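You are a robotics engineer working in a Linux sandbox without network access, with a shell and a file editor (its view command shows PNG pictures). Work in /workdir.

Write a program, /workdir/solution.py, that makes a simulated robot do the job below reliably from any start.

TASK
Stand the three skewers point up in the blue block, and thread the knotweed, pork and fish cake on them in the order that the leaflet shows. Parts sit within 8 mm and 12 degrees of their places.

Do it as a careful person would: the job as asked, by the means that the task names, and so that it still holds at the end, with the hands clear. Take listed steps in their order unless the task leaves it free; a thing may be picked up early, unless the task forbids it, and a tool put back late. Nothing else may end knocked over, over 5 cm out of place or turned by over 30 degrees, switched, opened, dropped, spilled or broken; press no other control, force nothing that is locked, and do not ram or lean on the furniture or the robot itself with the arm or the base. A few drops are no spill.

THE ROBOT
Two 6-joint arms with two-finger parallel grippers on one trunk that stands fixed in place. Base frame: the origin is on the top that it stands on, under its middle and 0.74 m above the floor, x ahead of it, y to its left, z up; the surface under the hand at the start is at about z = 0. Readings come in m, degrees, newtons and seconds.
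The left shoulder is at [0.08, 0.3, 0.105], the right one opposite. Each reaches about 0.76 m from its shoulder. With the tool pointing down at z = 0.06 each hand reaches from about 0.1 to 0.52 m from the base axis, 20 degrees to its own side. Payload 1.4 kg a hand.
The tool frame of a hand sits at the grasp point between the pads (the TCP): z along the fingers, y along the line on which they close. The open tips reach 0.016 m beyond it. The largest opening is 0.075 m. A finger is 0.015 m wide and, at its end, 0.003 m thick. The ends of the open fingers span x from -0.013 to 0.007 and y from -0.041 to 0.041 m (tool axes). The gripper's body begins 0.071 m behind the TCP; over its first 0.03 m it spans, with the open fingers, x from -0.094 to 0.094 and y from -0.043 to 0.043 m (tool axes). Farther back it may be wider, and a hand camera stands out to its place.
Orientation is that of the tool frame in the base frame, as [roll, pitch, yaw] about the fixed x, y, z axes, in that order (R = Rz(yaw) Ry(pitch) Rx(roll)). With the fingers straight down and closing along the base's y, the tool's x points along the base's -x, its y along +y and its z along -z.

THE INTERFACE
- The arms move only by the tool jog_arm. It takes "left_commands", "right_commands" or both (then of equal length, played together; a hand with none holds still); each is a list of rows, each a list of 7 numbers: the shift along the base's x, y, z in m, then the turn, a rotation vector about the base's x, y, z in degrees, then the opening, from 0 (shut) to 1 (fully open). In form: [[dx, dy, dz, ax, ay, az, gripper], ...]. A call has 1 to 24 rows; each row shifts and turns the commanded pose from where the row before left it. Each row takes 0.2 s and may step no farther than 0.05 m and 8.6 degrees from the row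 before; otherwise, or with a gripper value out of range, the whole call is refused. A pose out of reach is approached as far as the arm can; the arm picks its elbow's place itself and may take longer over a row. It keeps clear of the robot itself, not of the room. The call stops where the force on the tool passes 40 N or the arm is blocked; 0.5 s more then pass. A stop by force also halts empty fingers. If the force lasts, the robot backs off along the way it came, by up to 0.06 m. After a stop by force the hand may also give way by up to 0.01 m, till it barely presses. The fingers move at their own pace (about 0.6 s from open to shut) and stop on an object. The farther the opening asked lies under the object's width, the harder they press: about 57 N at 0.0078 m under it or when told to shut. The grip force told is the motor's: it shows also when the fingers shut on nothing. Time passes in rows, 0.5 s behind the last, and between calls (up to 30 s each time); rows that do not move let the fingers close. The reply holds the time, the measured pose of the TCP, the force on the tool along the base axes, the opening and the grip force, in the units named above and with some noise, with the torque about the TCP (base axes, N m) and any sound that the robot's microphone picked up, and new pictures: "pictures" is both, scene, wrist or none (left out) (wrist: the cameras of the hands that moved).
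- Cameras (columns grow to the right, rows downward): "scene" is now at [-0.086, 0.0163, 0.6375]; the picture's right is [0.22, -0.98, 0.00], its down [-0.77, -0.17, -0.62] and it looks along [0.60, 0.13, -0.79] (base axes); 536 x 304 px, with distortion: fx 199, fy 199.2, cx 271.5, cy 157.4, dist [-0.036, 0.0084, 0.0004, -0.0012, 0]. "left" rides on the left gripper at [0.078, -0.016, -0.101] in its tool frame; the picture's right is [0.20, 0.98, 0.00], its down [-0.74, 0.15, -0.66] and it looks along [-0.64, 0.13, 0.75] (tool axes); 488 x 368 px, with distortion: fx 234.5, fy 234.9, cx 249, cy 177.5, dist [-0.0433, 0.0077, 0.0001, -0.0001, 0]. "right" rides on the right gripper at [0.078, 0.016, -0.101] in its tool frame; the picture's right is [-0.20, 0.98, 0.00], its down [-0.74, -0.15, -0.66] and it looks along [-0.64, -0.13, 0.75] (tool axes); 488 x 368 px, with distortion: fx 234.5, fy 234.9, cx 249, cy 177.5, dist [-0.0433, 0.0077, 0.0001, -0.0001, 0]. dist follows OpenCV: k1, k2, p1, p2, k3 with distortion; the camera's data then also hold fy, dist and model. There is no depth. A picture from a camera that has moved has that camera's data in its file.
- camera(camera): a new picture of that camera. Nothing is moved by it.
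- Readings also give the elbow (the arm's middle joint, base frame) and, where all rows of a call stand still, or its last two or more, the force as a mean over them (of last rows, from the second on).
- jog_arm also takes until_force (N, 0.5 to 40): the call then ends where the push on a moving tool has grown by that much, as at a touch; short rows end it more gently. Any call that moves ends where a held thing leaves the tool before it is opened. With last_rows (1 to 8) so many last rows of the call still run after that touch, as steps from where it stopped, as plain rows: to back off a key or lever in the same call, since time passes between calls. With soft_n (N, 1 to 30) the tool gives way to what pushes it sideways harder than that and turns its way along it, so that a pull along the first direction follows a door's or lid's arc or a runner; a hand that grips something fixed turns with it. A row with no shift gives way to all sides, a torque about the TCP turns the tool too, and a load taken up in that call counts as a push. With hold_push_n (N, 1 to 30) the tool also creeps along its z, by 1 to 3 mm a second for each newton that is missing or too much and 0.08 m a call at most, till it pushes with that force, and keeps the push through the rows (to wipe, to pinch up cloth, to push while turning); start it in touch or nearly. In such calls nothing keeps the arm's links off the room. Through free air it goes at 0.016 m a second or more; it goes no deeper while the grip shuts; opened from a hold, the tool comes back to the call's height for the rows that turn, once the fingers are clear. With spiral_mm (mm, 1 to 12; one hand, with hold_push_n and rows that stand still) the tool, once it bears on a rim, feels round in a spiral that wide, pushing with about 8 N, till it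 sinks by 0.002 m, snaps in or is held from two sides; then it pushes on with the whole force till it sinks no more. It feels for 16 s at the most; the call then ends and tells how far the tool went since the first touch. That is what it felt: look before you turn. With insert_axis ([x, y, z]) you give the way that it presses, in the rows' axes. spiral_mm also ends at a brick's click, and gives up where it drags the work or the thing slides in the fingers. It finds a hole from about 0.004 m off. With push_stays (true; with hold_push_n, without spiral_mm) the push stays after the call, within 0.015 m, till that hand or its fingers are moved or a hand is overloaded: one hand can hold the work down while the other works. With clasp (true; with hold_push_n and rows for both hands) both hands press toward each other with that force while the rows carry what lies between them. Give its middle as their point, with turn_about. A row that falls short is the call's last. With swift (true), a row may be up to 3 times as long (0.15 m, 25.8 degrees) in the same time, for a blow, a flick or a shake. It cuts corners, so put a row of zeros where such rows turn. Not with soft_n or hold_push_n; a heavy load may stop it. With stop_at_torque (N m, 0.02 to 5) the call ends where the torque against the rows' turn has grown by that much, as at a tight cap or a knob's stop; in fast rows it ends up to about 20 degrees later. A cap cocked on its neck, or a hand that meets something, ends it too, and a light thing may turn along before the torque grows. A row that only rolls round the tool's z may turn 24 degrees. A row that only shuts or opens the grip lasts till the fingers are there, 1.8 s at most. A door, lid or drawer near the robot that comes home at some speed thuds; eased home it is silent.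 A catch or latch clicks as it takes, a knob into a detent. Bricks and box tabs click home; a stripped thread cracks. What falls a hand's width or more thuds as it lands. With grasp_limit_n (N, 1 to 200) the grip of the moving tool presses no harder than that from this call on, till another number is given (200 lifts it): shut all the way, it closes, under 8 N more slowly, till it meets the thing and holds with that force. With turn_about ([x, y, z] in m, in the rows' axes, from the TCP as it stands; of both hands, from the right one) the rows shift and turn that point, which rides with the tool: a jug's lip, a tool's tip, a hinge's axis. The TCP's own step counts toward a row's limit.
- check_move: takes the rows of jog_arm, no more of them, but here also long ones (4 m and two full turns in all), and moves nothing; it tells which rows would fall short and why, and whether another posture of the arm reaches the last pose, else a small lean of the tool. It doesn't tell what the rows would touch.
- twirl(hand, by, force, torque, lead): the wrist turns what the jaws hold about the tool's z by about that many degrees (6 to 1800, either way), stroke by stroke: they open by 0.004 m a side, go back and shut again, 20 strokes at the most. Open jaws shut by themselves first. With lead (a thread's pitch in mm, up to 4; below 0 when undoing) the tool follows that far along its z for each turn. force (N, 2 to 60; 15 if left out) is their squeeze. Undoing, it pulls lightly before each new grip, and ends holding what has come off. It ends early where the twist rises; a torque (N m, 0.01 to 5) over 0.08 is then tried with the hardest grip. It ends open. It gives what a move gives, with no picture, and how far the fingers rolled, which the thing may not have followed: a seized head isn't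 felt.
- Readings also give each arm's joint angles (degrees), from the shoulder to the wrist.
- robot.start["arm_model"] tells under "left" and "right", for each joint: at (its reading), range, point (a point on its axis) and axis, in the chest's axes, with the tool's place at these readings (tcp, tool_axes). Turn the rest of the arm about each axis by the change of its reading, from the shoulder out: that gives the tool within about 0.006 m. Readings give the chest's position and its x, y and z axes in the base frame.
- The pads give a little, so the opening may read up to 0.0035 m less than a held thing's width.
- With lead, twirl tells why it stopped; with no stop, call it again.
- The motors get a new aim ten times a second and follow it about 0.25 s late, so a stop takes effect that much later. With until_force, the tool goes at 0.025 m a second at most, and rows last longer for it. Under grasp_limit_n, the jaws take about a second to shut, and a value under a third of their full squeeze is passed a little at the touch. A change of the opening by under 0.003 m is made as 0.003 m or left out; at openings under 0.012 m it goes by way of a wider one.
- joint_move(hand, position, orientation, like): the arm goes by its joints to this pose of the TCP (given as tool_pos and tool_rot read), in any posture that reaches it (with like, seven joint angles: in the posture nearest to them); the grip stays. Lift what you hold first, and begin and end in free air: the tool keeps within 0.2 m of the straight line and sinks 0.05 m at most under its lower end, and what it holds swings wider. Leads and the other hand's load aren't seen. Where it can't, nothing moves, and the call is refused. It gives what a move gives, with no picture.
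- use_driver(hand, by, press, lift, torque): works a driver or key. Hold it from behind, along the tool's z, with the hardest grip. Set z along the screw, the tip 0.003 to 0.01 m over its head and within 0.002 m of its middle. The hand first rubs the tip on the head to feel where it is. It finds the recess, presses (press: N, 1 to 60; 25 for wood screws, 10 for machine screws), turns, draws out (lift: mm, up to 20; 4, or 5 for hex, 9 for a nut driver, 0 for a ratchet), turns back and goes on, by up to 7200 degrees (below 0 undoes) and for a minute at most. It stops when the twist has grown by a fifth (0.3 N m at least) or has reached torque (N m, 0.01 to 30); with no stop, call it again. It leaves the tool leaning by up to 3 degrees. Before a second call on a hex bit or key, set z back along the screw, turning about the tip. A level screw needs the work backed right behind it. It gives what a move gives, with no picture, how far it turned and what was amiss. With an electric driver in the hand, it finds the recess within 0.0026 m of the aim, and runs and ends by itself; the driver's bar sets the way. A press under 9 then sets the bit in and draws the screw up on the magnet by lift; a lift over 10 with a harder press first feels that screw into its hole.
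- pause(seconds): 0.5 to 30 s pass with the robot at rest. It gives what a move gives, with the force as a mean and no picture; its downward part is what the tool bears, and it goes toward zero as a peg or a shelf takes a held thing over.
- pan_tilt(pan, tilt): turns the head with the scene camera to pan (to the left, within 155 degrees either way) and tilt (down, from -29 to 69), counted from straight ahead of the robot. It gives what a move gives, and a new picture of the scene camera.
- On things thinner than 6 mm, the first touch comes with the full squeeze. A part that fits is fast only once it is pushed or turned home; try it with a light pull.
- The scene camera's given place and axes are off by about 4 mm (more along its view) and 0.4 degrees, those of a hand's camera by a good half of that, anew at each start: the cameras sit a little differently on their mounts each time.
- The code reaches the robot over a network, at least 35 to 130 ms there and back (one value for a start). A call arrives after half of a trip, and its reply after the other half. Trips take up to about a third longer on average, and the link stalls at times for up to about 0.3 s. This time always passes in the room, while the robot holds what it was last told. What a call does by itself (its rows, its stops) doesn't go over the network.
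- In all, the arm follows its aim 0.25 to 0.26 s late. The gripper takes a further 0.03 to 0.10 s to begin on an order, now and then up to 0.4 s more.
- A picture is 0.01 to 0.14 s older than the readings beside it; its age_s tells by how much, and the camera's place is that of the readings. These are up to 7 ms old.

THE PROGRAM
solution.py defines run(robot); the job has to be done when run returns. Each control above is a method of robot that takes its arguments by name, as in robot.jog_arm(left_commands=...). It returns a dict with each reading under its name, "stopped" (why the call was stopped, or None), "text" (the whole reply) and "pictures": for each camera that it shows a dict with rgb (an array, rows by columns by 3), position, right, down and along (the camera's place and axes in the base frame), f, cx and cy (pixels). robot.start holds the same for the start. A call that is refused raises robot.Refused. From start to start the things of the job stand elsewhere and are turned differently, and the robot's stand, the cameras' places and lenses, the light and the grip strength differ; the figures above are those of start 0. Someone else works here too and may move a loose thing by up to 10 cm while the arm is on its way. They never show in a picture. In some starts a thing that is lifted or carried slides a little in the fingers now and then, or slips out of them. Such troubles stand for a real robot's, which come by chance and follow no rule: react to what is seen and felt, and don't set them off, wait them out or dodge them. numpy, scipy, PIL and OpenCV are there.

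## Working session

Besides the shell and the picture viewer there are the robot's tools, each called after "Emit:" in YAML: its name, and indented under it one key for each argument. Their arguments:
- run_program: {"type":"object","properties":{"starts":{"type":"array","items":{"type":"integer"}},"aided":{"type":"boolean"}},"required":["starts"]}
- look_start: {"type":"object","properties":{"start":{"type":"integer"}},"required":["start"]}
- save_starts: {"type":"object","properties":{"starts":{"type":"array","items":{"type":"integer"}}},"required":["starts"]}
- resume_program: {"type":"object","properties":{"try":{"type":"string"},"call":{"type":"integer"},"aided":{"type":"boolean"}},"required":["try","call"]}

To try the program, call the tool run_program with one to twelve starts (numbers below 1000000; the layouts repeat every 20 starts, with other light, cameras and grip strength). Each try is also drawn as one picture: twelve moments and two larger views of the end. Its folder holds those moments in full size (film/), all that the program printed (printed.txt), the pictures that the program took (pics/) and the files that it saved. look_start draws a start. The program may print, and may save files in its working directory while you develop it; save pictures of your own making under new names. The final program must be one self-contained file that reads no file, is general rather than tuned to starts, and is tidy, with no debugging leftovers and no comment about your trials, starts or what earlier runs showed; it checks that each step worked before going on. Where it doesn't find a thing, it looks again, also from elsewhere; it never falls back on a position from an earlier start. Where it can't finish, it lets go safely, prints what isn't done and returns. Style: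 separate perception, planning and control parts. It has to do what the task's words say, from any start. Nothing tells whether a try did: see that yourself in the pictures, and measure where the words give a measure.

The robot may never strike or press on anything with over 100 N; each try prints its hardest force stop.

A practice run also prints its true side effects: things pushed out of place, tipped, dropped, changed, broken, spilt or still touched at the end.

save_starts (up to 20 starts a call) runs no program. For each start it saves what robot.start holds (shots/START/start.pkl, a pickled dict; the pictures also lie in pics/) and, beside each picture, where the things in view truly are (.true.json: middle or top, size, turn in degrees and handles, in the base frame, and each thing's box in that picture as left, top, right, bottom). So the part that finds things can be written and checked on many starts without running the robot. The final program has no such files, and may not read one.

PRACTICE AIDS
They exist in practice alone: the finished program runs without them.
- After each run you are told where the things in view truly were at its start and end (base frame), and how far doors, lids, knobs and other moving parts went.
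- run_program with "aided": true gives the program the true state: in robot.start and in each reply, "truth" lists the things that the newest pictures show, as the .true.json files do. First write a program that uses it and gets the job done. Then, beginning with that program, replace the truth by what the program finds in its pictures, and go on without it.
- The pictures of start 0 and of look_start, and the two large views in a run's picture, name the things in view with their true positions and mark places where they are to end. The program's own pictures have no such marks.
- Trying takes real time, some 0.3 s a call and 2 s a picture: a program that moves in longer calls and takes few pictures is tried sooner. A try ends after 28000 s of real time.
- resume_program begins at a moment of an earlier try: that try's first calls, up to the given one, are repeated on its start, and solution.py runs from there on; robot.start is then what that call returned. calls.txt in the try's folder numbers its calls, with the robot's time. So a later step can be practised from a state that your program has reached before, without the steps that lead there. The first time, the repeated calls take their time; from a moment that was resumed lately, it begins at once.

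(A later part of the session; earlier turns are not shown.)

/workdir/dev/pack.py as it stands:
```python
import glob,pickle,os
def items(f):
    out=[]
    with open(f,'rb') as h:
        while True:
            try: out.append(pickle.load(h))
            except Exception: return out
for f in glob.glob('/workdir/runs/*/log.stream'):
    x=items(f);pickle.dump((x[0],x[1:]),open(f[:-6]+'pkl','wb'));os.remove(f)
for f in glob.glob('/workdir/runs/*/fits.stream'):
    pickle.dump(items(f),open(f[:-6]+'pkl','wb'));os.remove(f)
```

```bash
cd /workdir; python3 dev/pack.py; grep -E '^\[[0-9]+\] G' runs/022*/notes.txt | cut -c1-900 | head -30
```

```text
runs/022_start12/notes.txt:[202] G 0 (1, 24) 26 24.4/1.6(1.9)>24.4/1.9>24.4/1.6(z64 t0 y-90) [24.6/1.4(2.0)] 24.8/1.6(1.9)>24.8/1.6>24.8/1.0(z62 t0 y-89) [25.0/1.3(1.7)] 25.2/0.9(2.0)>25.2/1.0>25.2/1.3(z64 t0 y-88) [24.4/0.8(2.0)] 24.6/1.6(1.9)>24.6/1.8>24.6/1.4(z63 t0 y-86) [23.9/2.6!(1.9)] 25.2/0.8(1.8)>25.2/0.9>25.2/1.2(z64 t0 y-85) [24.4/1.5(2.0)] 24.6/0.9(2.0)>24.6/1.1>24.6/0.9(z64 t1 y-87) [23.7/1.5!(1.7)] 26.9/0.7(2.0)>26.9/0.7>26.9/0.6(z63 t0 y-88) [24.4/2.1(2.2)] 24.8/2.2(1.9)>24.8/2.7>24.8/3.2(z67 t1 y-88) [24.1/1.7!(1.6)] 24.6/1.2(2.0)>24.6/1.1>24.6/2.1(z63 t0 y-89) [26.7/1.4(1.9)] 23.9/2.2!(1.6)>23.9/1.3>23.9/1.2(z64 t0 y-86) [24.1/2.0!(1.8)] 25.4/1.0(2.0)>25.4/1.4>25.4/0.9(z62 t0 y-85) [24.6/1.7(2.0)] 24.8/1.1(1.8)>24.8/0.8>24.8/1.0(z64 t0 y-85) [24.1/1.8!(1.8)] 25.2/0.0(2.2) [24.4/1.0(2.0)]
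runs/022_start12/notes.txt:[356] G 1 (1.5, 24) 26 22.7/1.8(2.0)>22.7/1.8>22.7/2.2(z66 t0 y-92) [23.9/1.4(2.0)] 24.8/0.8(2.5)>24.8/1.0>24.8/1.1(z65 t0 y-91) [23.9/1.1(2.0)] 25.2/1.9(2.2)>25.2/0.6>25.2/0.9(z64 t0 y-84) [24.6/2.2(2.0)] 21.2/3.7!(2.3)>24.8/2.6>24.8/2.2(z60 t0 y-72) [24.1/2.0!(2.2)] 24.6/1.7(2.0)>24.6/1.4>24.6/1.8(z64 t1 y-73) [24.6/1.7!(2.1)] 23.7/1.7(2.1)>23.7/1.1>23.7/1.7(z65 t0 y-70) [23.7/0.0(2.0)] 25.0/1.4(2.0)>25.0/1.5>25.0/1.4(z62 t0 y-70) [24.1/1.5(2.0)] 24.4/1.3(2.0)>24.4/0.8>24.4/1.7(z64 t0 y-69) [24.6/1.3(1.9)] 23.7/1.1(2.0)>23.9/1.0>23.7/1.0(z64 t1 y-73) [24.1/1.8(1.9)] 24.4/1.9(2.2)>24.4/1.8>24.4/2.0(z66 t0 y-75) [24.6/1.1(2.0)] 23.7/0.1!(1.7) [24.4/2.3(2.0)] 24.6/1.9(2.0)>24.6/1.8>24.6/0.9(z65 t0 y-71) [24.8/1.1(1.8)] 24.1/2.4!(2.0)>24.1/2.0>24.1/1.7(z65 t1 y-65) [24.4/1.9(2.0)]
runs/022_start12/notes.txt:[514] G 2 (1, 22) 26 24.6/1.3(2.2)>24.6/1.5>24.6/1.3(z65 t1 y-92) [24.8/1.2(2.2)] 25.0/0.6(2.0)>21.4/4.1>21.4/3.6(z61 t0 y-92) [24.6/0.9(2.1)] 22.7/4.3(2.2)>22.7/4.1>22.7/3.9(z65 t0 y-93) [25.0/1.4(2.0)] 25.2/0.5(1.9)>21.0/4.7>21.0/4.2(z13 t1 y-87) [24.4/1.3(2.2)] 24.6/1.7(2.2)>24.6/1.0>24.6/1.9(z65 t1 y-88) [26.7/1.0(2.0)] 23.9/1.6(2.2)>23.9/1.6>23.9/1.5(z63 t1 y-83) [24.1/1.2(2.2)] 24.4/2.0(2.2)>24.4/1.6>24.4/1.7(z66 t1 y-82) [24.6/1.2(2.2)] 23.9/1.3(2.2)>24.1/3.5>24.4/4.7(z62 t0 y-73) [24.1/2.4(2.2)] 24.6/1.5(2.2)>24.6/1.7>24.6/1.5(z17 t1 y-73) [24.6/0.7(2.2)] 23.9/2.3(2.1)>23.9/2.4>23.9/1.3(z63 t1 y-76) [24.1/1.7(2.2)] 24.4/1.4(2.3)>24.4/1.8>24.4/0.9(z12 t0 y-75) [20.8/4.7!(2.6)] 25.0/0.7(2.1)>25.0/1.0>25.0/1.3(z63 t0 y-89) [25.2/0.8(2.1)] 21.8/4.4!(2.6)>21.8/4.7>21.8/4.8(z64 t1 y-86) [24.1/1.8(2.2)]
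runs/022_start13/notes.txt:[115] G 0 (2, 24) 14 23.7/3.6(2.3)>23.7/3.4>23.7/3.3(z60 t0 y-85) [23.9/2.2(2.0)] 24.2/0.8(2.0)>24.4/2.1>24.6/4.0(z63 t0 y-73) [23.7/0.2!(1.8)] 24.4/1.5(2.3)>24.4/1.8>24.4/1.8(z64 t0 y-73) [24.6/1.4(2.1)] 23.9/1.2(2.1)>23.9/1.7>23.9/1.7(z64 t0 y-65) [24.2/1.4!(2.3)] 23.0/5.0!(1.9)>23.7/0.1>23.7/0.1(z12 t0 y-67) [23.7/0.0(2.0)] 23.9/0.1(2.1) [24.6/0.0(1.8)] 24.6/0.1(1.8) [23.7/0.1(2.1)]
runs/022_start13/notes.txt:[147] G 1 (1, 24) 6 26.0/2.1(2.2)>20.7/0.1>23.7/0.0(z12 t0 y-133) [24.6/0.0(1.8)] 23.7/0.1(2.2) [23.7/0.1(2.0)] 23.7/0.0(2.1) [23.7/0.1(2.1)]
runs/022_start13/notes.txt:[309] G 2 (1.5, 24) 26 22.3/2.5!(1.9)>22.3/1.9>22.3/2.4(z62 t0 y-97) [22.5/2.2(2.1)] 24.8/1.5(2.1)>24.8/1.4>24.8/1.8(z62 t0 y-91) [24.2/2.1!(1.9)] 24.4/1.4(2.1)>24.4/2.2>24.4/1.8(z63 t0 y-92) [24.6/0.8(2.0)] 24.2/1.8!(1.9)>24.2/1.6>24.2/2.0(z63 t0 y-94) [24.4/1.2(2.0)] 24.6/1.1(2.1)>24.6/1.5>24.6/2.0(z62 t0 y-94) [23.9/1.6(2.0)] 25.1/1.1(2.0)>25.1/1.1>25.1/1.1(z62 t0 y-101) [24.4/1.3(2.0)] 24.6/1.3(2.1)>24.6/1.8>24.6/1.6(z64 t1 y-103) [23.9/1.2!(1.6)] 24.2/1.3!(2.1)>24.2/1.4>24.2/1.7(z63 t0 y-104) [24.6/1.4!(1.9)] 24.2/1.9!(1.8)>24.2/1.9>24.2/1.9(z62 t0 y-107) [24.4/1.8(2.1)] 23.7/1.5!(2.0)>23.7/1.2>23.7/1.5(z64 t0 y-106) [24.2/1.5(2.0)] 24.6/1.3(2.1)>24.6/1.4>24.6/1.5(z63 t1 y-104) [23.9/1.9!(1.8)] 24.2/1.5(2.1)>24.2/1.8>24.2/1.4(z62 t1 y-106) [21.9/1.7!(1.7)] 24.4/1.2(2.0)>24.4/1.8>24.4/2.0(z63 t0 y-97) [24.6/1.3(2.0)]
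runs/022_start14/notes.txt:[188] G 0 (2, 24) 26 23.5/2.2(2.2)>23.5/2.2>23.5/2.3(z64 t0 y-86) [23.9/1.4!(1.6)] 24.4/2.2(2.2)>24.4/2.0>24.4/1.7(z65 t1 y-84) [24.6/1.6(2.0)] 22.3/3.2(1.8)>22.3/2.7>22.3/2.8(z64 t0 y-83) [24.6/2.0(2.0)] 23.9/1.8!(1.5)>23.9/2.0>23.9/2.1(z64 t1 y-85) [24.1/0.2!(1.9)] 24.8/1.9(2.0)>24.8/1.2>24.8/1.9(z64 t1 y-98) [24.1/2.2!(1.6)] 24.4/0.9(2.0)>24.4/0.5>24.4/0.8(z64 t1 y-96) [24.4/1.1(2.0)] 24.8/0.6(1.9)>24.8/1.4>24.8/1.3(z63 t0 y-96) [24.4/3.2!(1.9)] 23.1/1.9!(2.0)>23.1/2.1>23.1/2.7(z65 t0 y-93) [24.4/1.7(1.9)] 24.6/1.4(1.9)>24.6/0.9>24.6/1.0(z63 t0 y-91) [24.4/0.0(2.6)] 24.8/1.5(2.0)>24.8/1.5>24.8/1.8(z64 t1 y-102) [24.1/2.5(2.2)] 22.7/1.6(2.0)>22.7/1.5>22.7/2.1(z64 t0 y-97) [23.9/1.5!(1.6)] 24.4/1.9(2.0)>24.4/2.0>24.4/1.8(z63 t0 y-97) [24.6/1.7(1.9)] 23.7/1.5(1.9)>23.7/1.0>23.9/1.3(z65 t0 y-94) [24.1/1.1(1.9)]
runs/022_start14/notes.txt:[221] G 1 (1, 24) 6 24.4/1.6(2.1)>24.4/0.9>24.1/0.1(z12 t0 y-84) [24.6/0.1(1.9)] 21.8/0.2(2.5) [21.8/0.2(2.3)] 21.8/0.1(2.5) [23.9/0.1(1.9)]
runs/022_start14/notes.txt:[301] G 2 (1.5, 24) 14 24.1/1.8!(1.8)>24.1/2.0>24.1/1.9(z63 t0 y-93) [24.4/1.3(2.0)] 23.7/0.8!(1.7)>23.9/3.8>23.9/2.4(z62 t0 y-95) [24.4/1.7(2.0)] 25.4/1.1(2.0)>25.4/1.2>25.4/0.8(z63 t0 y-94) [24.8/1.4(2.0)] 23.7/0.8!(1.6)>24.1/2.5>24.1/2.3(z62 t0 y-87) [22.7/2.5(2.2)] 23.9/0.5!(1.8)>23.9/0.0>23.9/0.0(z12 t0 y-86) [23.9/0.0(1.9)] 23.9/0.0(2.0) [21.8/0.1(2.5)] 21.8/0.1(2.3) [23.9/0.1(1.9)]
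runs/022_start15/notes.txt:[185] G 0 (1, 22) 26 22.4/0.9(2.9)>21.8/2.8>21.8/3.0(z61 t1 y-106) [24.2/2.3(2.3)] 24.4/1.1(2.2)>24.4/0.9>24.4/1.4(z62 t0 y-107) [23.8/1.5(2.2)] 25.0/1.2(2.0)>25.0/1.4>25.0/1.4(z63 t1 y-102) [24.4/2.3(2.3)] 24.6/1.2(2.2)>24.6/1.3>24.6/1.6(z62 t0 y-103) [24.0/2.2(2.6)] 24.4/1.4(2.2)>24.4/1.3>24.4/1.3(z63 t0 y-104) [24.6/1.7(2.2)] 24.8/1.3(2.0)>24.8/0.8>24.8/1.2(z63 t0 y-109) [24.2/2.0(2.2)] 24.4/1.2(2.2)>24.4/1.0>24.4/0.9(z62 t0 y-109) [24.6/1.4(2.2)] 24.0/1.2(2.2)>24.0/1.9>24.0/1.4(z64 t0 y-112) [24.4/1.5(2.2)] 24.4/1.2(2.2)>24.4/1.3>24.4/1.9(z62 t0 y-120) [26.8/1.0(2.0)] 23.8/0.3(2.2) [22.4/2.1(2.0)] 25.6/1.5(2.2)>25.6/1.2>25.6/0.7(z62 t0 y-114) [22.6/3.2(2.0)] 23.8/1.9(2.2)>23.8/2.0>23.8/1.8(z63 t0 y-115) [24.2/1.5(2.2)] 24.4/1.0(2.2)>24.4/1.2>24.4/1.2(z63 t0 y-115) [20.0/7.7!(2.2)]
runs/022_start15/notes.txt:[343] G 1 (2, 24) 26 24.4/1.8(2.2)>24.4/1.5>24.4/1.4(z64 t1 y-86) [22.0/2.8!(1.7)] 24.4/1.3(2.0)>24.4/1.8>24.4/1.4(z64 t1 y-73) [23.8/1.2(2.0)] 24.2/1.9!(2.4)>24.4/1.9>24.4/1.7(z64 t0 y-76) [24.4/1.7(2.0)] 24.0/2.0!(1.6)>24.0/2.5>24.0/2.0(z63 t0 y-76) [22.0/3.5!(1.6)] 22.0/4.4!(2.1)>22.4/2.1>22.4/3.0(z60 t1 y-76) [23.6/0.8(2.0)] 24.4/2.1(2.4)>24.4/1.8>24.4/2.1(z64 t0 y-81) [24.4/2.1(2.0)] 23.8/1.4(2.0)>23.8/1.3>23.8/1.5(z63 t0 y-77) [22.4/2.1(2.0)] 24.8/1.4(2.0)>24.8/1.6>24.8/1.2(z63 t0 y-74) [24.4/1.9(2.3)] 21.8/3.0!(1.7)>22.4/1.9>22.4/1.7(z58 t1 y-64) [22.0/3.4!(1.8)] 24.4/2.0(2.0)>24.4/2.2>24.4/1.4(z63 t1 y-64) [24.6/2.2(2.0)] 24.0/1.2!(2.1)>24.4/3.3>24.4/3.9(z62 t1 y-58) [24.4/2.4(2.0)] 24.6/1.9(2.1)>24.6/1.6>24.6/1.7(z64 t1 y-59) [24.4/2.1(2.2)] 24.4/0.9(2.0)>24.8/2.6>24.8/2.7(z62 t0 y-53) [24.2/1.4(2.0)]
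runs/022_start15/notes.txt:[457] G 2 (1, 24) 20 24.6/2.0(2.0)>24.6/2.1>24.6/1.9(z65 t1 y-90) [26.8/1.1(2.0)] 24.0/0.5!(1.8)>24.0/2.0>24.0/1.7(z64 t0 y-89) [25.2/1.1(2.0)] 24.4/1.4(2.0)>24.4/0.9>24.4/0.9(z65 t0 y-91) [23.8/1.5!(1.4)] 24.2/1.3(2.3)>24.2/1.2>24.2/1.2(z12 t0 y-85) [24.4/1.3(2.1)] 25.6/0.8(2.0)>25.6/1.7>25.6/1.7(z64 t1 y-106) [23.8/1.3(2.0)] 24.2/2.0(2.2)>24.2/1.9>24.2/2.1(z64 t0 y-117) [24.4/1.5(2.0)] 24.6/1.1(2.1)>24.6/1.3>24.6/1.2(z65 t0 y-121) [24.0/1.0!(1.9)] 25.2/0.8(2.0)>25.2/1.4>25.2/0.7(z64 t1 y-120) [24.4/1.0(2.0)] 23.8/0.1!(2.0) [23.8/0.0(2.2)] 23.8/0.1(2.0) [23.8/0.1(2.0)]
runs/022_start16/notes.txt:[187] G 0 (1, 22) 26 23.5/1.6(2.7)>23.5/1.4>23.5/1.5(z65 t1 y-85) [24.6/1.1(2.2)] 26.9/0.7(2.0)>26.9/0.9>26.9/1.1(z63 t0 y-83) [24.1/1.5(2.2)] 24.4/1.3(2.2)>24.4/1.3>24.4/1.4(z64 t1 y-82) [24.6/1.3(2.2)] 24.9/1.6(2.2)>24.9/1.4>24.9/1.6(z62 t0 y-84) [25.2/1.3(2.1)] 24.4/0.8(2.1)>24.4/0.9>24.6/2.9(z60 t1 y-81) [22.4/2.8(1.9)] 22.7/4.4(2.5)>22.4/4.0>22.4/3.5(z64 t0 y-85) [23.2/2.8(2.5)] 24.4/1.7(2.2)>24.4/1.3>24.4/1.8(z63 t0 y-89) [24.6/1.6(2.2)] 23.8/1.0(2.3)>23.8/0.5>23.8/1.2(z64 t0 y-91) [24.1/0.6(2.1)] 24.4/1.6(2.2)>24.4/1.7>24.4/1.4(z63 t0 y-94) [24.6/0.7(2.2)] 24.1/2.2(2.2)>24.1/1.7>24.1/1.8(z63 t1 y-99) [25.2/1.5(2.2)] 22.7/7.7(2.9)>20.7/5.1>20.7/4.8(z62 t0 y-102) [23.8/1.6(2.2)] 25.2/1.1(2.1)>25.2/0.7>25.2/1.5(z63 t0 y-104) [24.4/1.3(2.1)] 24.6/1.3(2.2)>24.6/1.5>24.6/1.4(z64 t0 y-103) [23.8/1.3(2.2)]
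runs/022_start16/notes.txt:[340] G 1 (2, 24) 26 24.1/1.6(2.2)>24.1/1.5>24.1/1.5(z64 t0 y-94) [24.4/0.7(2.0)] 23.0/2.1(2.4)>23.0/2.1>23.0/2.2(z63 t1 y-96) [24.4/1.1(2.0)] 24.6/1.8(2.0)>24.6/1.6>24.6/1.6(z64 t1 y-95) [24.1/2.3(2.2)] 24.4/2.1(2.0)>24.4/1.1>24.4/0.6(z62 t0 y-96) [21.3/4.8!(1.9)] 24.6/1.4(2.0)>24.6/1.2>24.6/0.9(z62 t0 y-84) [24.1/2.0(2.2)] 22.7/1.4(2.4)>22.7/1.8>22.7/1.9(z65 t1 y-79) [24.1/1.6!(1.6)] 24.4/2.0(1.9)>24.4/1.8>24.4/1.7(z63 t1 y-81) [24.6/1.3(2.0)] 23.8/1.8(2.0)>23.8/1.6>23.8/1.7(z64 t0 y-79) [24.1/0.6!(1.8)] 24.4/0.8(2.0)>24.4/1.6>24.6/3.5(z61 t1 y-87) [24.1/1.8(2.0)] 24.4/1.8(2.2)>24.4/1.8>24.4/2.0(z63 t0 y-88) [24.6/1.3(2.5)] 23.8/1.4!(1.7)>23.8/1.7>23.8/0.5(z62 t1 y-86) [24.1/1.4!(1.6)] 24.6/1.6(2.7)>24.4/1.1>24.4/1.7(z64 t0 y-87) [21.8/4.9!(1.8)] 23.5/0.1!(2.0) [23.8/1.5(1.9)]
runs/022_start16/notes.txt:[501] G 2 (1, 24) 26 25.2/1.2(2.2)>25.2/1.2>25.2/1.2(z64 t0 y-88) [24.4/1.9(2.0)] 26.6/0.9(2.0)>26.6/1.4>26.6/0.7(z64 t0 y-87) [24.9/1.3(1.8)] 24.1/1.0!(2.0)>24.1/0.8>24.1/0.9(z64 t0 y-87) [24.4/1.7(2.0)] 24.6/1.1(2.0)>24.6/1.0>24.6/1.2(z63 t0 y-91) [23.8/1.0!(1.6)] 24.1/2.2(2.0)>24.1/2.1>24.1/2.2(z65 t0 y-90) [24.4/1.0(2.0)] 24.6/0.9(2.0)>24.9/1.6>23.8/1.1(z48 t2 y-94) [24.4/3.1(2.0)] 24.6/1.3(2.0)>24.6/1.1>24.6/1.4(z64 t1 y-95) [24.1/1.6!(1.8)] 24.4/2.0(2.0)>24.4/1.9>24.4/2.0(z63 t0 y-87) [24.6/1.2(2.0)] 24.1/1.8!(1.7)>24.1/1.3>24.1/1.5(z65 t0 y-92) [24.4/1.6(2.0)] 25.5/1.2(2.2)>25.5/1.1>25.5/1.0(z63 t0 y-92) [24.6/2.0(2.0)] 26.9/0.9(2.0)>26.9/1.0>26.9/1.2(z65 t1 y-79) [24.1/1.7(2.2)] 25.5/1.0(2.0)>25.5/0.9>25.5/1.1(z63 t0 y-78) [24.6/1.9(2.0)] 26.9/0.4(2.0)>23.0/2.8>23.0/3.1(z58 t0 y-77) [24.4/1.7(1.9)]
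runs/022_start18/notes.txt:[159] G 0 (1.5, 24) 24 23.7/3.5(2.2)>23.7/3.3>23.7/3.8(z63 t0 y-92) [24.0/1.7!(2.1)] 24.3/1.2(2.0)>24.3/1.8>24.3/1.7(z63 t0 y-89) [24.6/0.5(2.0)] 24.6/0.3(2.0) [24.0/2.1(1.9)] 24.3/1.5(1.9)>24.3/0.9>24.3/1.2(z62 t0 y-108) [22.1/2.4!(1.7)] 24.3/1.9(2.0)>24.3/1.9>24.3/2.0(z62 t0 y-117) [24.6/1.9(2.0)] 24.0/1.9!(1.6)>24.0/1.5>24.0/1.4(z64 t0 y-115) [24.3/1.5(2.0)] 24.6/1.3(1.9)>24.6/0.7>24.6/1.5(z64 t0 y-115) [24.0/1.7!(1.8)] 22.1/4.4!(1.9)>22.4/2.5>22.4/2.4(z60 t0 y-110) [24.0/2.1(2.4)] 24.3/1.7(2.1)>24.3/1.6>24.3/1.7(z63 t0 y-110) [24.6/0.7(2.0)] 24.0/1.7!(1.6)>24.0/1.5>24.0/1.2(z64 t0 y-110) [24.3/1.7(2.0)] 23.7/0.1!(2.9) [23.7/0.2(2.0)] 24.6/0.0(2.0) [24.0/1.6(2.0)]
runs/022_start18/notes.txt:[316] G 1 (1, 22) 26 25.9/0.9(2.1)>25.9/0.3>25.9/0.6(z64 t0 y-90) [24.3/1.8(2.1)] 24.6/1.4(2.1)>24.6/1.7>24.6/1.3(z64 t1 y-90) [24.0/1.7(2.1)] 25.3/0.7(2.2)>25.3/1.3>25.3/0.7(z63 t0 y-89) [24.3/1.0(2.2)] 24.6/0.7(2.1)>24.6/0.8>24.6/0.8(z64 t0 y-91) [23.7/0.9(2.2)] 24.3/1.6(2.0)>24.3/2.2>24.3/1.8(z63 t0 y-93) [24.6/1.4(2.1)] 24.3/3.5(2.2)>24.3/3.5>24.0/1.2(z62 t0 y-91) [24.6/3.5(2.2)] 23.0/3.8(2.0)>23.0/3.7>23.0/3.5(z63 t0 y-92) [24.6/1.1(2.1)] 23.7/1.6(2.3)>23.7/1.5>23.7/1.1(z63 t0 y-89) [24.0/1.6(2.2)] 24.3/1.4(2.2)>24.3/1.9>24.3/0.9(z63 t0 y-86) [25.6/1.3(2.2)] 24.6/0.6(2.2)>24.6/1.3>24.6/1.4(z63 t0 y-84) [24.0/1.3(2.2)] 24.0/0.4(2.1)>24.6/2.6>24.6/3.0(z63 t0 y-94) [23.7/1.6(2.1)] 24.3/2.3(2.2)>24.3/1.8>24.3/2.0(z64 t0 y-96) [24.6/1.6(2.2)] 24.0/1.8(2.2)>24.0/1.8>24.0/1.9(z64 t0 y-92) [24.3/1.1(2.1)]
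runs/022_start18/notes.txt:[460] G 2 (2, 24) 26 24.6/1.8(2.0)>24.6/2.0>25.0/3.4(z65 t0 y-92) [22.4/1.8(2.0)] 22.1/2.5!(1.8)>22.4/2.4>22.4/1.8(z58 t1 y-81) [23.7/0.9(2.0)] 24.3/1.7(2.2)>24.3/1.9>24.3/2.2(z64 t0 y-80) [24.6/1.5(2.0)] 24.0/1.0!(1.7)>24.0/1.2>24.0/1.2(z63 t0 y-77) [22.4/2.4(1.9)] 24.3/2.0!(2.0)>24.0/1.2>24.3/2.1(z64 t0 y-77) [24.6/1.6(2.0)] 23.7/1.5!(1.8)>23.7/1.5>23.7/1.0(z64 t0 y-74) [24.0/1.4!(1.8)] 24.3/1.4(2.0)>24.3/1.0>24.3/1.7(z65 t1 y-76) [33.9/0.1!(2.1)] 24.3/1.8(2.4)>24.3/1.7>24.3/1.7(z63 t1 y-82) [24.6/1.3(2.0)] 24.0/0.9(2.0)>24.0/0.7>24.0/1.0(z65 t0 y-77) [24.0/0.9!(1.7)] 24.3/1.4(2.1)>24.3/1.9>24.6/2.0(z63 t0 y-76) [24.3/0.1!(2.3)] 24.3/0.2(1.9) [24.3/0.0(2.0)] 22.4/0.8(2.1)>22.4/1.0>22.4/1.1(z64 t0 y-75) [23.4/0.0(2.0)] 23.4/0.0(1.9) [23.4/0.0(2.0)]
runs/022_start3/notes.txt:[150] G 0 (1.5, 24) 22 24.1/1.7(2.1)>24.1/1.8>24.1/1.4(z63 t1 y-86) [24.8/2.3(1.9)] 24.5/0.0(2.5) [23.8/1.5(2.0)] 24.1/1.8(2.2)>24.1/1.5>24.1/2.1(z64 t0 y-74) [24.8/1.3(2.0)] 23.8/1.3!(1.6)>23.8/1.3>23.8/1.0(z63 t0 y-72) [24.1/0.7!(1.6)] 24.5/1.5(2.0)>24.5/2.5>24.5/2.0(z64 t1 y-67) [24.8/1.6(2.0)] 24.1/0.8(2.0)>24.1/2.5>24.1/2.5(z63 t0 y-61) [24.8/2.0(2.0)] 26.9/1.6(2.0)>26.9/1.1>26.9/0.6(z64 t0 y-61) [24.1/1.3(2.2)] 24.5/0.9(2.0)>24.5/0.7>24.5/1.1(z64 t1 y-60) [22.8/1.8(2.0)] 24.1/2.0(2.0)>24.1/1.5>24.1/2.1(z62 t0 y-55) [24.5/1.3(2.0)] 23.8/0.1!(2.4) [23.8/0.1(2.0)] 23.8/0.1(1.9) [23.8/0.0(2.0)]
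runs/022_start3/notes.txt:[301] G 1 (1, 22) 26 23.5/3.3(2.1)>23.5/3.4>23.5/3.2(z63 t0 y-86) [24.5/4.5(2.1)] 24.5/1.5(2.4)>21.8/0.0>21.8/0.1(z12 t0 y-74) [20.7/0.0(2.2)] 20.7/0.9(2.2)>20.7/1.4>20.7/1.3(z64 t0 y-76) [21.1/0.8(2.1)] 21.4/1.8(2.2)>21.4/1.4>21.4/1.9(z63 t0 y-75) [22.4/0.0(2.0)] 21.8/0.6(2.1)>21.8/1.1>21.8/1.0(z64 t1 y-76) [21.8/1.3(2.1)] 21.1/1.6(2.3)>21.1/0.7>21.1/1.1(z12 t0 y-78) [21.1/1.4(2.1)] 22.4/0.0(2.0) [21.4/0.1(2.2)] 22.4/1.2(2.0)>22.4/0.7>22.4/0.9(z65 t0 y-79) [21.8/0.7(2.2)] 20.7/1.4(2.2)>20.7/0.0>20.7/0.0(z12 t0 y-72) [21.8/0.1(2.6)] 21.1/1.2(2.2)>21.1/1.3>21.1/1.0(z61 t0 y-71) [21.1/1.0(2.2)] 21.4/0.9(2.2)>21.4/1.0>21.4/1.0(z60 t0 y-73) [21.4/0.0(2.2)] 21.8/0.7(2.2)>21.8/1.1>21.8/1.3(z62 t0 y-72) [22.1/0.7(2.2)] 21.1/1.4(2.2)>21.1/1.3>21.1/0.6(z62 t0 y-71) [22.1/0.1(2.0)]
runs/022_start3/notes.txt:[447] G 2 (2, 24) 26 22.8/1.8(2.6)>22.8/2.6>22.8/3.0(z63 t0 y-86) [24.5/3.1(2.0)] 22.1/2.5!(1.6)>22.4/1.9>22.4/1.4(z63 t1 y-74) [24.1/3.1(2.0)] 24.1/1.9(2.2)>24.1/1.5>24.1/2.2(z64 t1 y-74) [24.5/1.3(1.9)] 22.4/2.8(1.7)>22.4/3.2>22.4/3.2(z12 t0 y-69) [24.8/2.0(2.0)] 24.1/2.5(2.1)>24.1/1.1>24.1/2.1(z63 t1 y-70) [24.5/1.8(2.0)] 23.8/0.8!(1.6)>23.8/1.0>23.8/1.2(z63 t1 y-66) [24.1/0.3(2.0)] 24.1/1.9(2.2)>24.1/1.9>24.1/1.1(z65 t1 y-64) [22.4/3.8!(1.8)] 24.5/1.4(2.0)>24.5/1.2>24.5/1.2(z63 t1 y-66) [23.8/1.7!(1.6)] 24.1/1.5!(1.7)>24.1/1.5>24.1/1.2(z65 t1 y-64) [24.1/0.0(1.9)] 24.5/1.9(1.9)>24.5/1.8>24.5/1.8(z64 t0 y-63) [24.8/1.1(1.9)] 24.1/0.0!(1.7) [24.5/2.2(1.9)] 24.1/1.3!(1.6)>24.1/1.6>24.1/1.1(z65 t1 y-75) [24.1/1.2(2.0)] 24.1/0.0!(1.9) [22.4/0.8(2.5)]
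runs/022_start9/notes.txt:[193] G 0 (1, 24) 26 24.1/1.6(2.0)>24.1/1.3>24.3/1.4(z65 t1 y-85) [24.3/0.9(2.0)] 25.6/1.3(2.0)>25.6/1.5>25.6/1.0(z62 t0 y-81) [23.9/1.1(2.2)] 24.1/2.1(2.1)>24.1/2.2>24.1/2.0(z65 t0 y-75) [24.3/1.5(2.0)] 24.7/1.4(2.0)>24.7/1.2>24.7/1.4(z64 t0 y-76) [26.8/0.8(2.0)] 23.9/1.9!(1.6)>23.9/1.1>23.9/1.2(z62 t0 y-78) [24.1/0.1!(1.9)] 24.3/1.8(2.0)>24.3/1.3>24.3/1.8(z62 t0 y-80) [24.3/0.0(2.0)] 25.6/0.8(2.2)>25.6/1.2>25.6/1.1(z63 t0 y-78) [23.8/1.3(2.1)] 24.1/1.7!(2.0)>24.1/1.7>24.1/2.1(z65 t0 y-77) [24.3/1.8(2.1)] 24.7/1.9(2.1)>24.7/1.6>24.7/1.3(z63 t0 y-76) [23.9/1.9!(1.7)] 25.3/1.3(1.8)>25.3/1.1>25.3/0.8(z64 t0 y-77) [24.5/1.1(2.6)] 26.8/1.0(2.0)>26.8/1.6>26.8/0.8(z61 t0 y-78) [24.1/2.0!(1.8)] 24.3/2.0(2.0)>24.5/2.2>24.7/3.0(z63 t0 y-78) [23.9/0.9(2.1)] 27.0/1.1(2.0)>27.0/0.8>27.0/0.5(z65 t0 y-77) [23.9/0.0(2.0)]
runs/022_start9/notes.txt:[237] G 1 (1.5, 24) 8 21.7/3.7!(2.1)>23.8/0.0>23.8/0.0(z12 t0 y-86) [24.1/0.8!(1.6)] 21.9/4.2!(1.9)>22.4/3.1>22.4/3.7(z63 t1 y-83) [24.3/0.1!(2.2)] 24.3/0.0(2.0) [22.4/0.3(2.0)] 22.4/0.2(2.2) [24.3/0.0(2.0)]
runs/022_start9/notes.txt:[386] G 2 (1, 22) 26 23.8/1.1(2.4)>23.9/3.7>23.9/3.5(z63 t0 y-101) [24.3/1.5(2.2)] 21.7/3.2!(2.9)>21.7/3.2>21.7/3.4(z64 t1 y-88) [24.9/1.8(2.0)] 24.3/1.8(2.4)>24.3/1.4>24.3/1.6(z65 t0 y-90) [24.5/1.5(2.2)] 23.8/1.0(2.2)>23.9/1.5>24.1/3.5(z62 t0 y-81) [24.1/0.9(2.2)] 24.5/2.2(2.3)>24.5/1.5>24.5/1.8(z64 t0 y-81) [22.4/4.2(2.0)] 20.5/5.5!(2.1)>20.5/4.9>20.5/5.3(z62 t0 y-75) [24.9/1.3(2.0)] 24.1/2.0(2.2)>24.1/2.1>24.3/1.8(z64 t1 y-76) [24.5/1.6(2.2)] 24.5/0.8(2.2)>20.7/0.1>20.7/0.1(z12 t0 y-70) [23.8/0.4(2.2)] 24.1/2.0(2.2)>24.1/1.7>24.1/1.6(z65 t1 y-71) [25.3/0.8(2.4)] 17.7/31.0!(2.8)>21.9/0.0>21.9/0.0(z10 t0 y-65) [20.7/0.0(2.2)] 20.9/0.7(2.2)>20.9/0.5>20.9/0.8(z61 t0 y-64) [21.1/0.9(2.2)]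 21.1/0.0(2.2) [22.0/0.1(2.3)] 21.1/0.0(2.2) [21.1/0.1(2.2)]
```

```bash
cd /workdir; cat dev/x11.py; cat dev/src/40_hand.py
```

```text
"""pork: variants of closing, repeated until it breaks"""
import wrap,sol,pickle
from sol import *
import wrap
from wrap import note
BLOCKS=np.array([(.271,-.018),(.235,.076),(.279,.053),(.263,-.005),(.207,-.006),(.322,-.018),(.211,.13),(.261,.009)])
VARIANTS=[(1,24),(1.5,24),(1,22),(2,24)]
def carry_out(self):
    world,hands=self.world,self.hands.values()
    b=next(t for t in self.link.readings['truth'] if 'block' in t['name'])['centre'][:2];index=int(np.argmin(length(BLOCKS-b)))
    self.overview()
    world.things=[Thing("skewer","holder",in_slot("holder",i)[0]) for i in range(SKEWERS)]
    self.attempt(self.take_stock)
    hand=self.hands['right'];self.attempt(self.calibrate,self.hands['left'],2);self.attempt(self.calibrate,hand,5)
    world.stacks=[Stack(['pork']*4) for _ in range(3)]
    self.attempt(self.scan_trays)
    self.rest(self.hands['left'])
    def go(w,n=2,move=0,**k):
        t=self.link.readings['time_s'];hand.jaws=w/1000;tw=np.zeros((n,6));tw[:,5]=move*.0003*(-1)**np.arange(n);st=hand.send(tw,**k)
        return '%.1f/%.1f%s(%.1f)'%(hand.opening*1000,hand.read('grasp_force'),'!'*bool(st),self.link.readings['time_s']-t)
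    def truth(p):
        r=self.link.call('camera',camera='right');t=min((t for t in r['truth'] if t['name']=='pork roll'),key=lambda t:length(np.array(t['centre'])-p),default=None)
        return t and '(z%.0f t%s y%.0f)'%(t['centre'][2]*1000,t['tilt'],t['yaw'])
    for k,ring in enumerate(sorted(world.loose('pork'),key=lambda r:-r.local[1,3])):
        v=VARIANTS[(index*3+k)%len(VARIANTS)];out=[];zero=0
        try:
            poses=dict(ring_grasps(ring.local))[30];g=ring_gaps(world,hand,ring,poses,.039)
            best=np.argsort(-(np.minimum(g,.006)-strain(hand,poses)))[0]
            pick=Pick(0,hand,ring,inverse(ring.local)@poses[best],.039,RING_LIFT);pl=ring.local
            world.note_rings(self.approach(pick));goal=shifted(poses[best],(ring.local-pl)[:3,3])
            hand.slide(shifted(goal,.03*UP))
            goal0=goal;c=ring.local[:3,3];f=lambda:'>%.1f/%.1f'%(hand.opening*1000,hand.read('grasp_force'))
            for cyc,ang in enumerate((0,12,-10,20,-2,-20,6,-14,16,-6,22,2,-18)):
                goal=on_table(c[0],c[1],ang*DEG)@on_table(-c[0],-c[1],0)@goal0
                hand.slide(goal,.008);hand.settle(goal,PAD,.001,2)
                r=go(v[1],4,grasp_limit_n=v[0]);zero=zero+1 if hand.read('grasp_force')<.35 else 0
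                if zero>2: break
                if not zero:
                    hand.slide(shifted(goal,.05*UP),.007);r+=f()
                    hand.slide(shifted(goal,(.03,0,.065)),.025);hand.slide(shifted(goal,.05*UP),.025);r+=f()+str(truth(hand.pose[:3,3]))
                    hand.slide(shifted(goal,.015*UP),.007);hand.slide(shifted(goal,.001*UP),.005)
                out.append(r);go(37,grasp_limit_n=200)
                out.append('['+go(v[1],4,grasp_limit_n=v[0])+']');go(37,grasp_limit_n=200)
            go(39,grasp_limit_n=200);hand.slide(shifted(goal,.045*UP))
        except Setback as e: note('G SET',e)
        note('G',k,v,len(out),*out)
Job.carry_out=carry_out
run=wrap.run
# =========================================================================================
# Control
# =========================================================================================

# Firm things are held with a force. The soft pork is squeezed to a width, as little as will do.
FULL_FORCE = 200
GRIP_FORCES = {"skewer": FULL_FORCE, "knotweed": 7, "fish cake": 4}
PORK_WIDTHS = (0.0236, 0.0229, 0.0222, 0.0212)

# From this depth on, a skewer that is let go drops home by itself
CAUGHT = 0.006


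class Link:
    """The robot's calls, and the latest of each reading."""

    def __init__(self, robot):
        self.robot, self.readings = robot, dict(robot.start)

    def call(self, name, **arguments):
        try:
            reply = getattr(self.robot, name)(**arguments)
        except self.robot.Refused as refusal:
            raise Setback(f"the robot refused a call: {refusal}") from refusal
        self.readings.update(reply)
        return reply


class Hand:
    """Moves one arm. Poses given to it are true ones, as far as its model knows them."""

    def __init__(self, link, side):
        self.link, self.side = link, side
        self.model = ArmModel(Chain(link.readings["arm_model"][side], link.readings["chest position"]))
        self.sight = Picture(side, link.readings["pictures"][side])
        self.sight.hide_behind(carried(self.reading, hand_spheres(side, FULL_OPENING)))
        self.lens = inverse(self.reading) @ self.sight.given
        self.jaws, self.play, self.resting = FULL_OPENING, np.zeros(6), False
        self.margin, self.shunned = WIDE_MARGIN, []

    def read(self, name):
        return self.link.readings[f"{self.side}_{name}"]

    @property
    def reading(self):
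        rotation = Rotation.from_euler("xyz", self.read("tool_rot"), degrees=True)
        return frame(rotation.as_matrix(), self.read("tool_pos"))

    @property
    def q(self):
        """The joint angles, from the tool's pose where that agrees: it is read more finely."""
        coarse = np.radians(self.read("joint angles"))[Chain.JOINTS]
        fine = self.model.chain.backward(self.reading)
        return fine if abs(fine - coarse).max() < 3 * DEG else coarse

    @property
    def pose(self):
        return self.model.forward(self.q, self.play)[0]

    @property
    def opening(self):
        return self.read("opening")

    def send(self, twists, passed=(), **options):
        """Plays rows of twists; gives why the arm stopped early, or None."""
        start, stopped, short = self.q, None, False
        rows = [[*map(float, twist[3:]), *map(float, np.degrees(twist[:3])),
                 float(np.clip(self.jaws / FULL_OPENING, 0, 1))] for twist in twists]
        while rows and not stopped and not short:
            reply = self.link.call("jog_arm", **{f"{self.side}_commands": rows[:24]}, **options)
            stopped, short, rows = reply["stopped"], "out of reach" in reply["text"], rows[24:]
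        end = self.q
        self.play = np.clip(self.play + (end - start) / (0.1 * DEG), -1, 1)
        for posture in passed:
            self.play = np.where(abs(end - posture) > 0.6 * DEG, np.sign(end - posture), self.play)
        return stopped

    def follow(self, postures, pace, **options):
        """Moves on through postures, by about pace metres a row, easing off toward the end."""
        self.resting = False
        postures = np.vstack([self.q, postures])
        dense = np.vstack([np.linspace(a, b, int(abs(b - a).max() / (2 * DEG)) + 2)
                           for a, b in zip(postures, postures[1:])])
        poses = self.model.chain.forward(dense)[0]
        twists = np.array([twist_between(a, b) for a, b in zip(poses, poses[1:])])
        effort = np.r_[0, np.cumsum(np.maximum(length(twists[:, 3:]), 0.22 * length(twists[:, :3])))]
        steps = np.r_[np.ones(int(effort[-1] / pace)), 0.7, 0.3]
        marks = np.r_[0, np.cumsum(steps)] / steps.sum() * effort[-1]
        passed = np.stack([np.interp(marks, effort, angles) for angles in dense.T], -1)
        poses = self.model.chain.forward(passed)[0]
        return self.send([twist_between(a, b) for a, b in zip(poses, poses[1:])], passed, **options)

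    def slide(self, goal, pace=0.01, **options):
        """Moves straight to a pose; gives why the arm stopped early, or None."""
        postures = self.model.backward(straight(self.pose, goal, 0.01)[1:], self.play)
        if not np.isfinite(postures).all():
            raise Setback("a pose is out of the arm's reach")
        return self.follow(postures, pace, **options)

    def settle(self, goal, point=(0, 0, 0), within=0.0007, tries=4):
        """Corrects the arm until a point, in tool axes, is where the goal pose has it."""
        for _ in range(tries):
            if length(apply(goal, point) - apply(self.pose, point)) < within:
                break
            self.slide(goal)

    @contextlib.contextmanager
    def returning_to(self, pose):
        """However the work in a tight place ends, the hand goes straight back out of it."""
        try:
            yield
        finally:
            self.slide(pose, 0.007)
            self.settle(pose, within=0.005, tries=2)

    def set_jaws(self, opening, force=FULL_FORCE):
        self.jaws = opening
        self.send(np.zeros((2, 6)), grasp_limit_n=force)

    def grip(self, kind):
        if kind in GRIP_FORCES:
            self.set_jaws(0, GRIP_FORCES[kind])
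            return
        for width in PORK_WIDTHS:
            self.set_jaws(width + 0.007)
            self.set_jaws(width)
            if self.read("grasp_force") > 1.3:
                return

    def has_hold(self, kind):
        if kind == "skewer":
            return 0.001 < self.opening < 2 * SKEWER_RADIUS + 0.003
        width = 2 * RING_SIZE[kind][0]
        return self.read("grasp_force") > 0.5 and width / 2 < self.opening < width + 0.002

    def feel_for_hole(self):
        self.send(np.zeros((4, 6)), hold_push_n=4, spiral_mm=3, insert_axis=[0, 0, -1])
```

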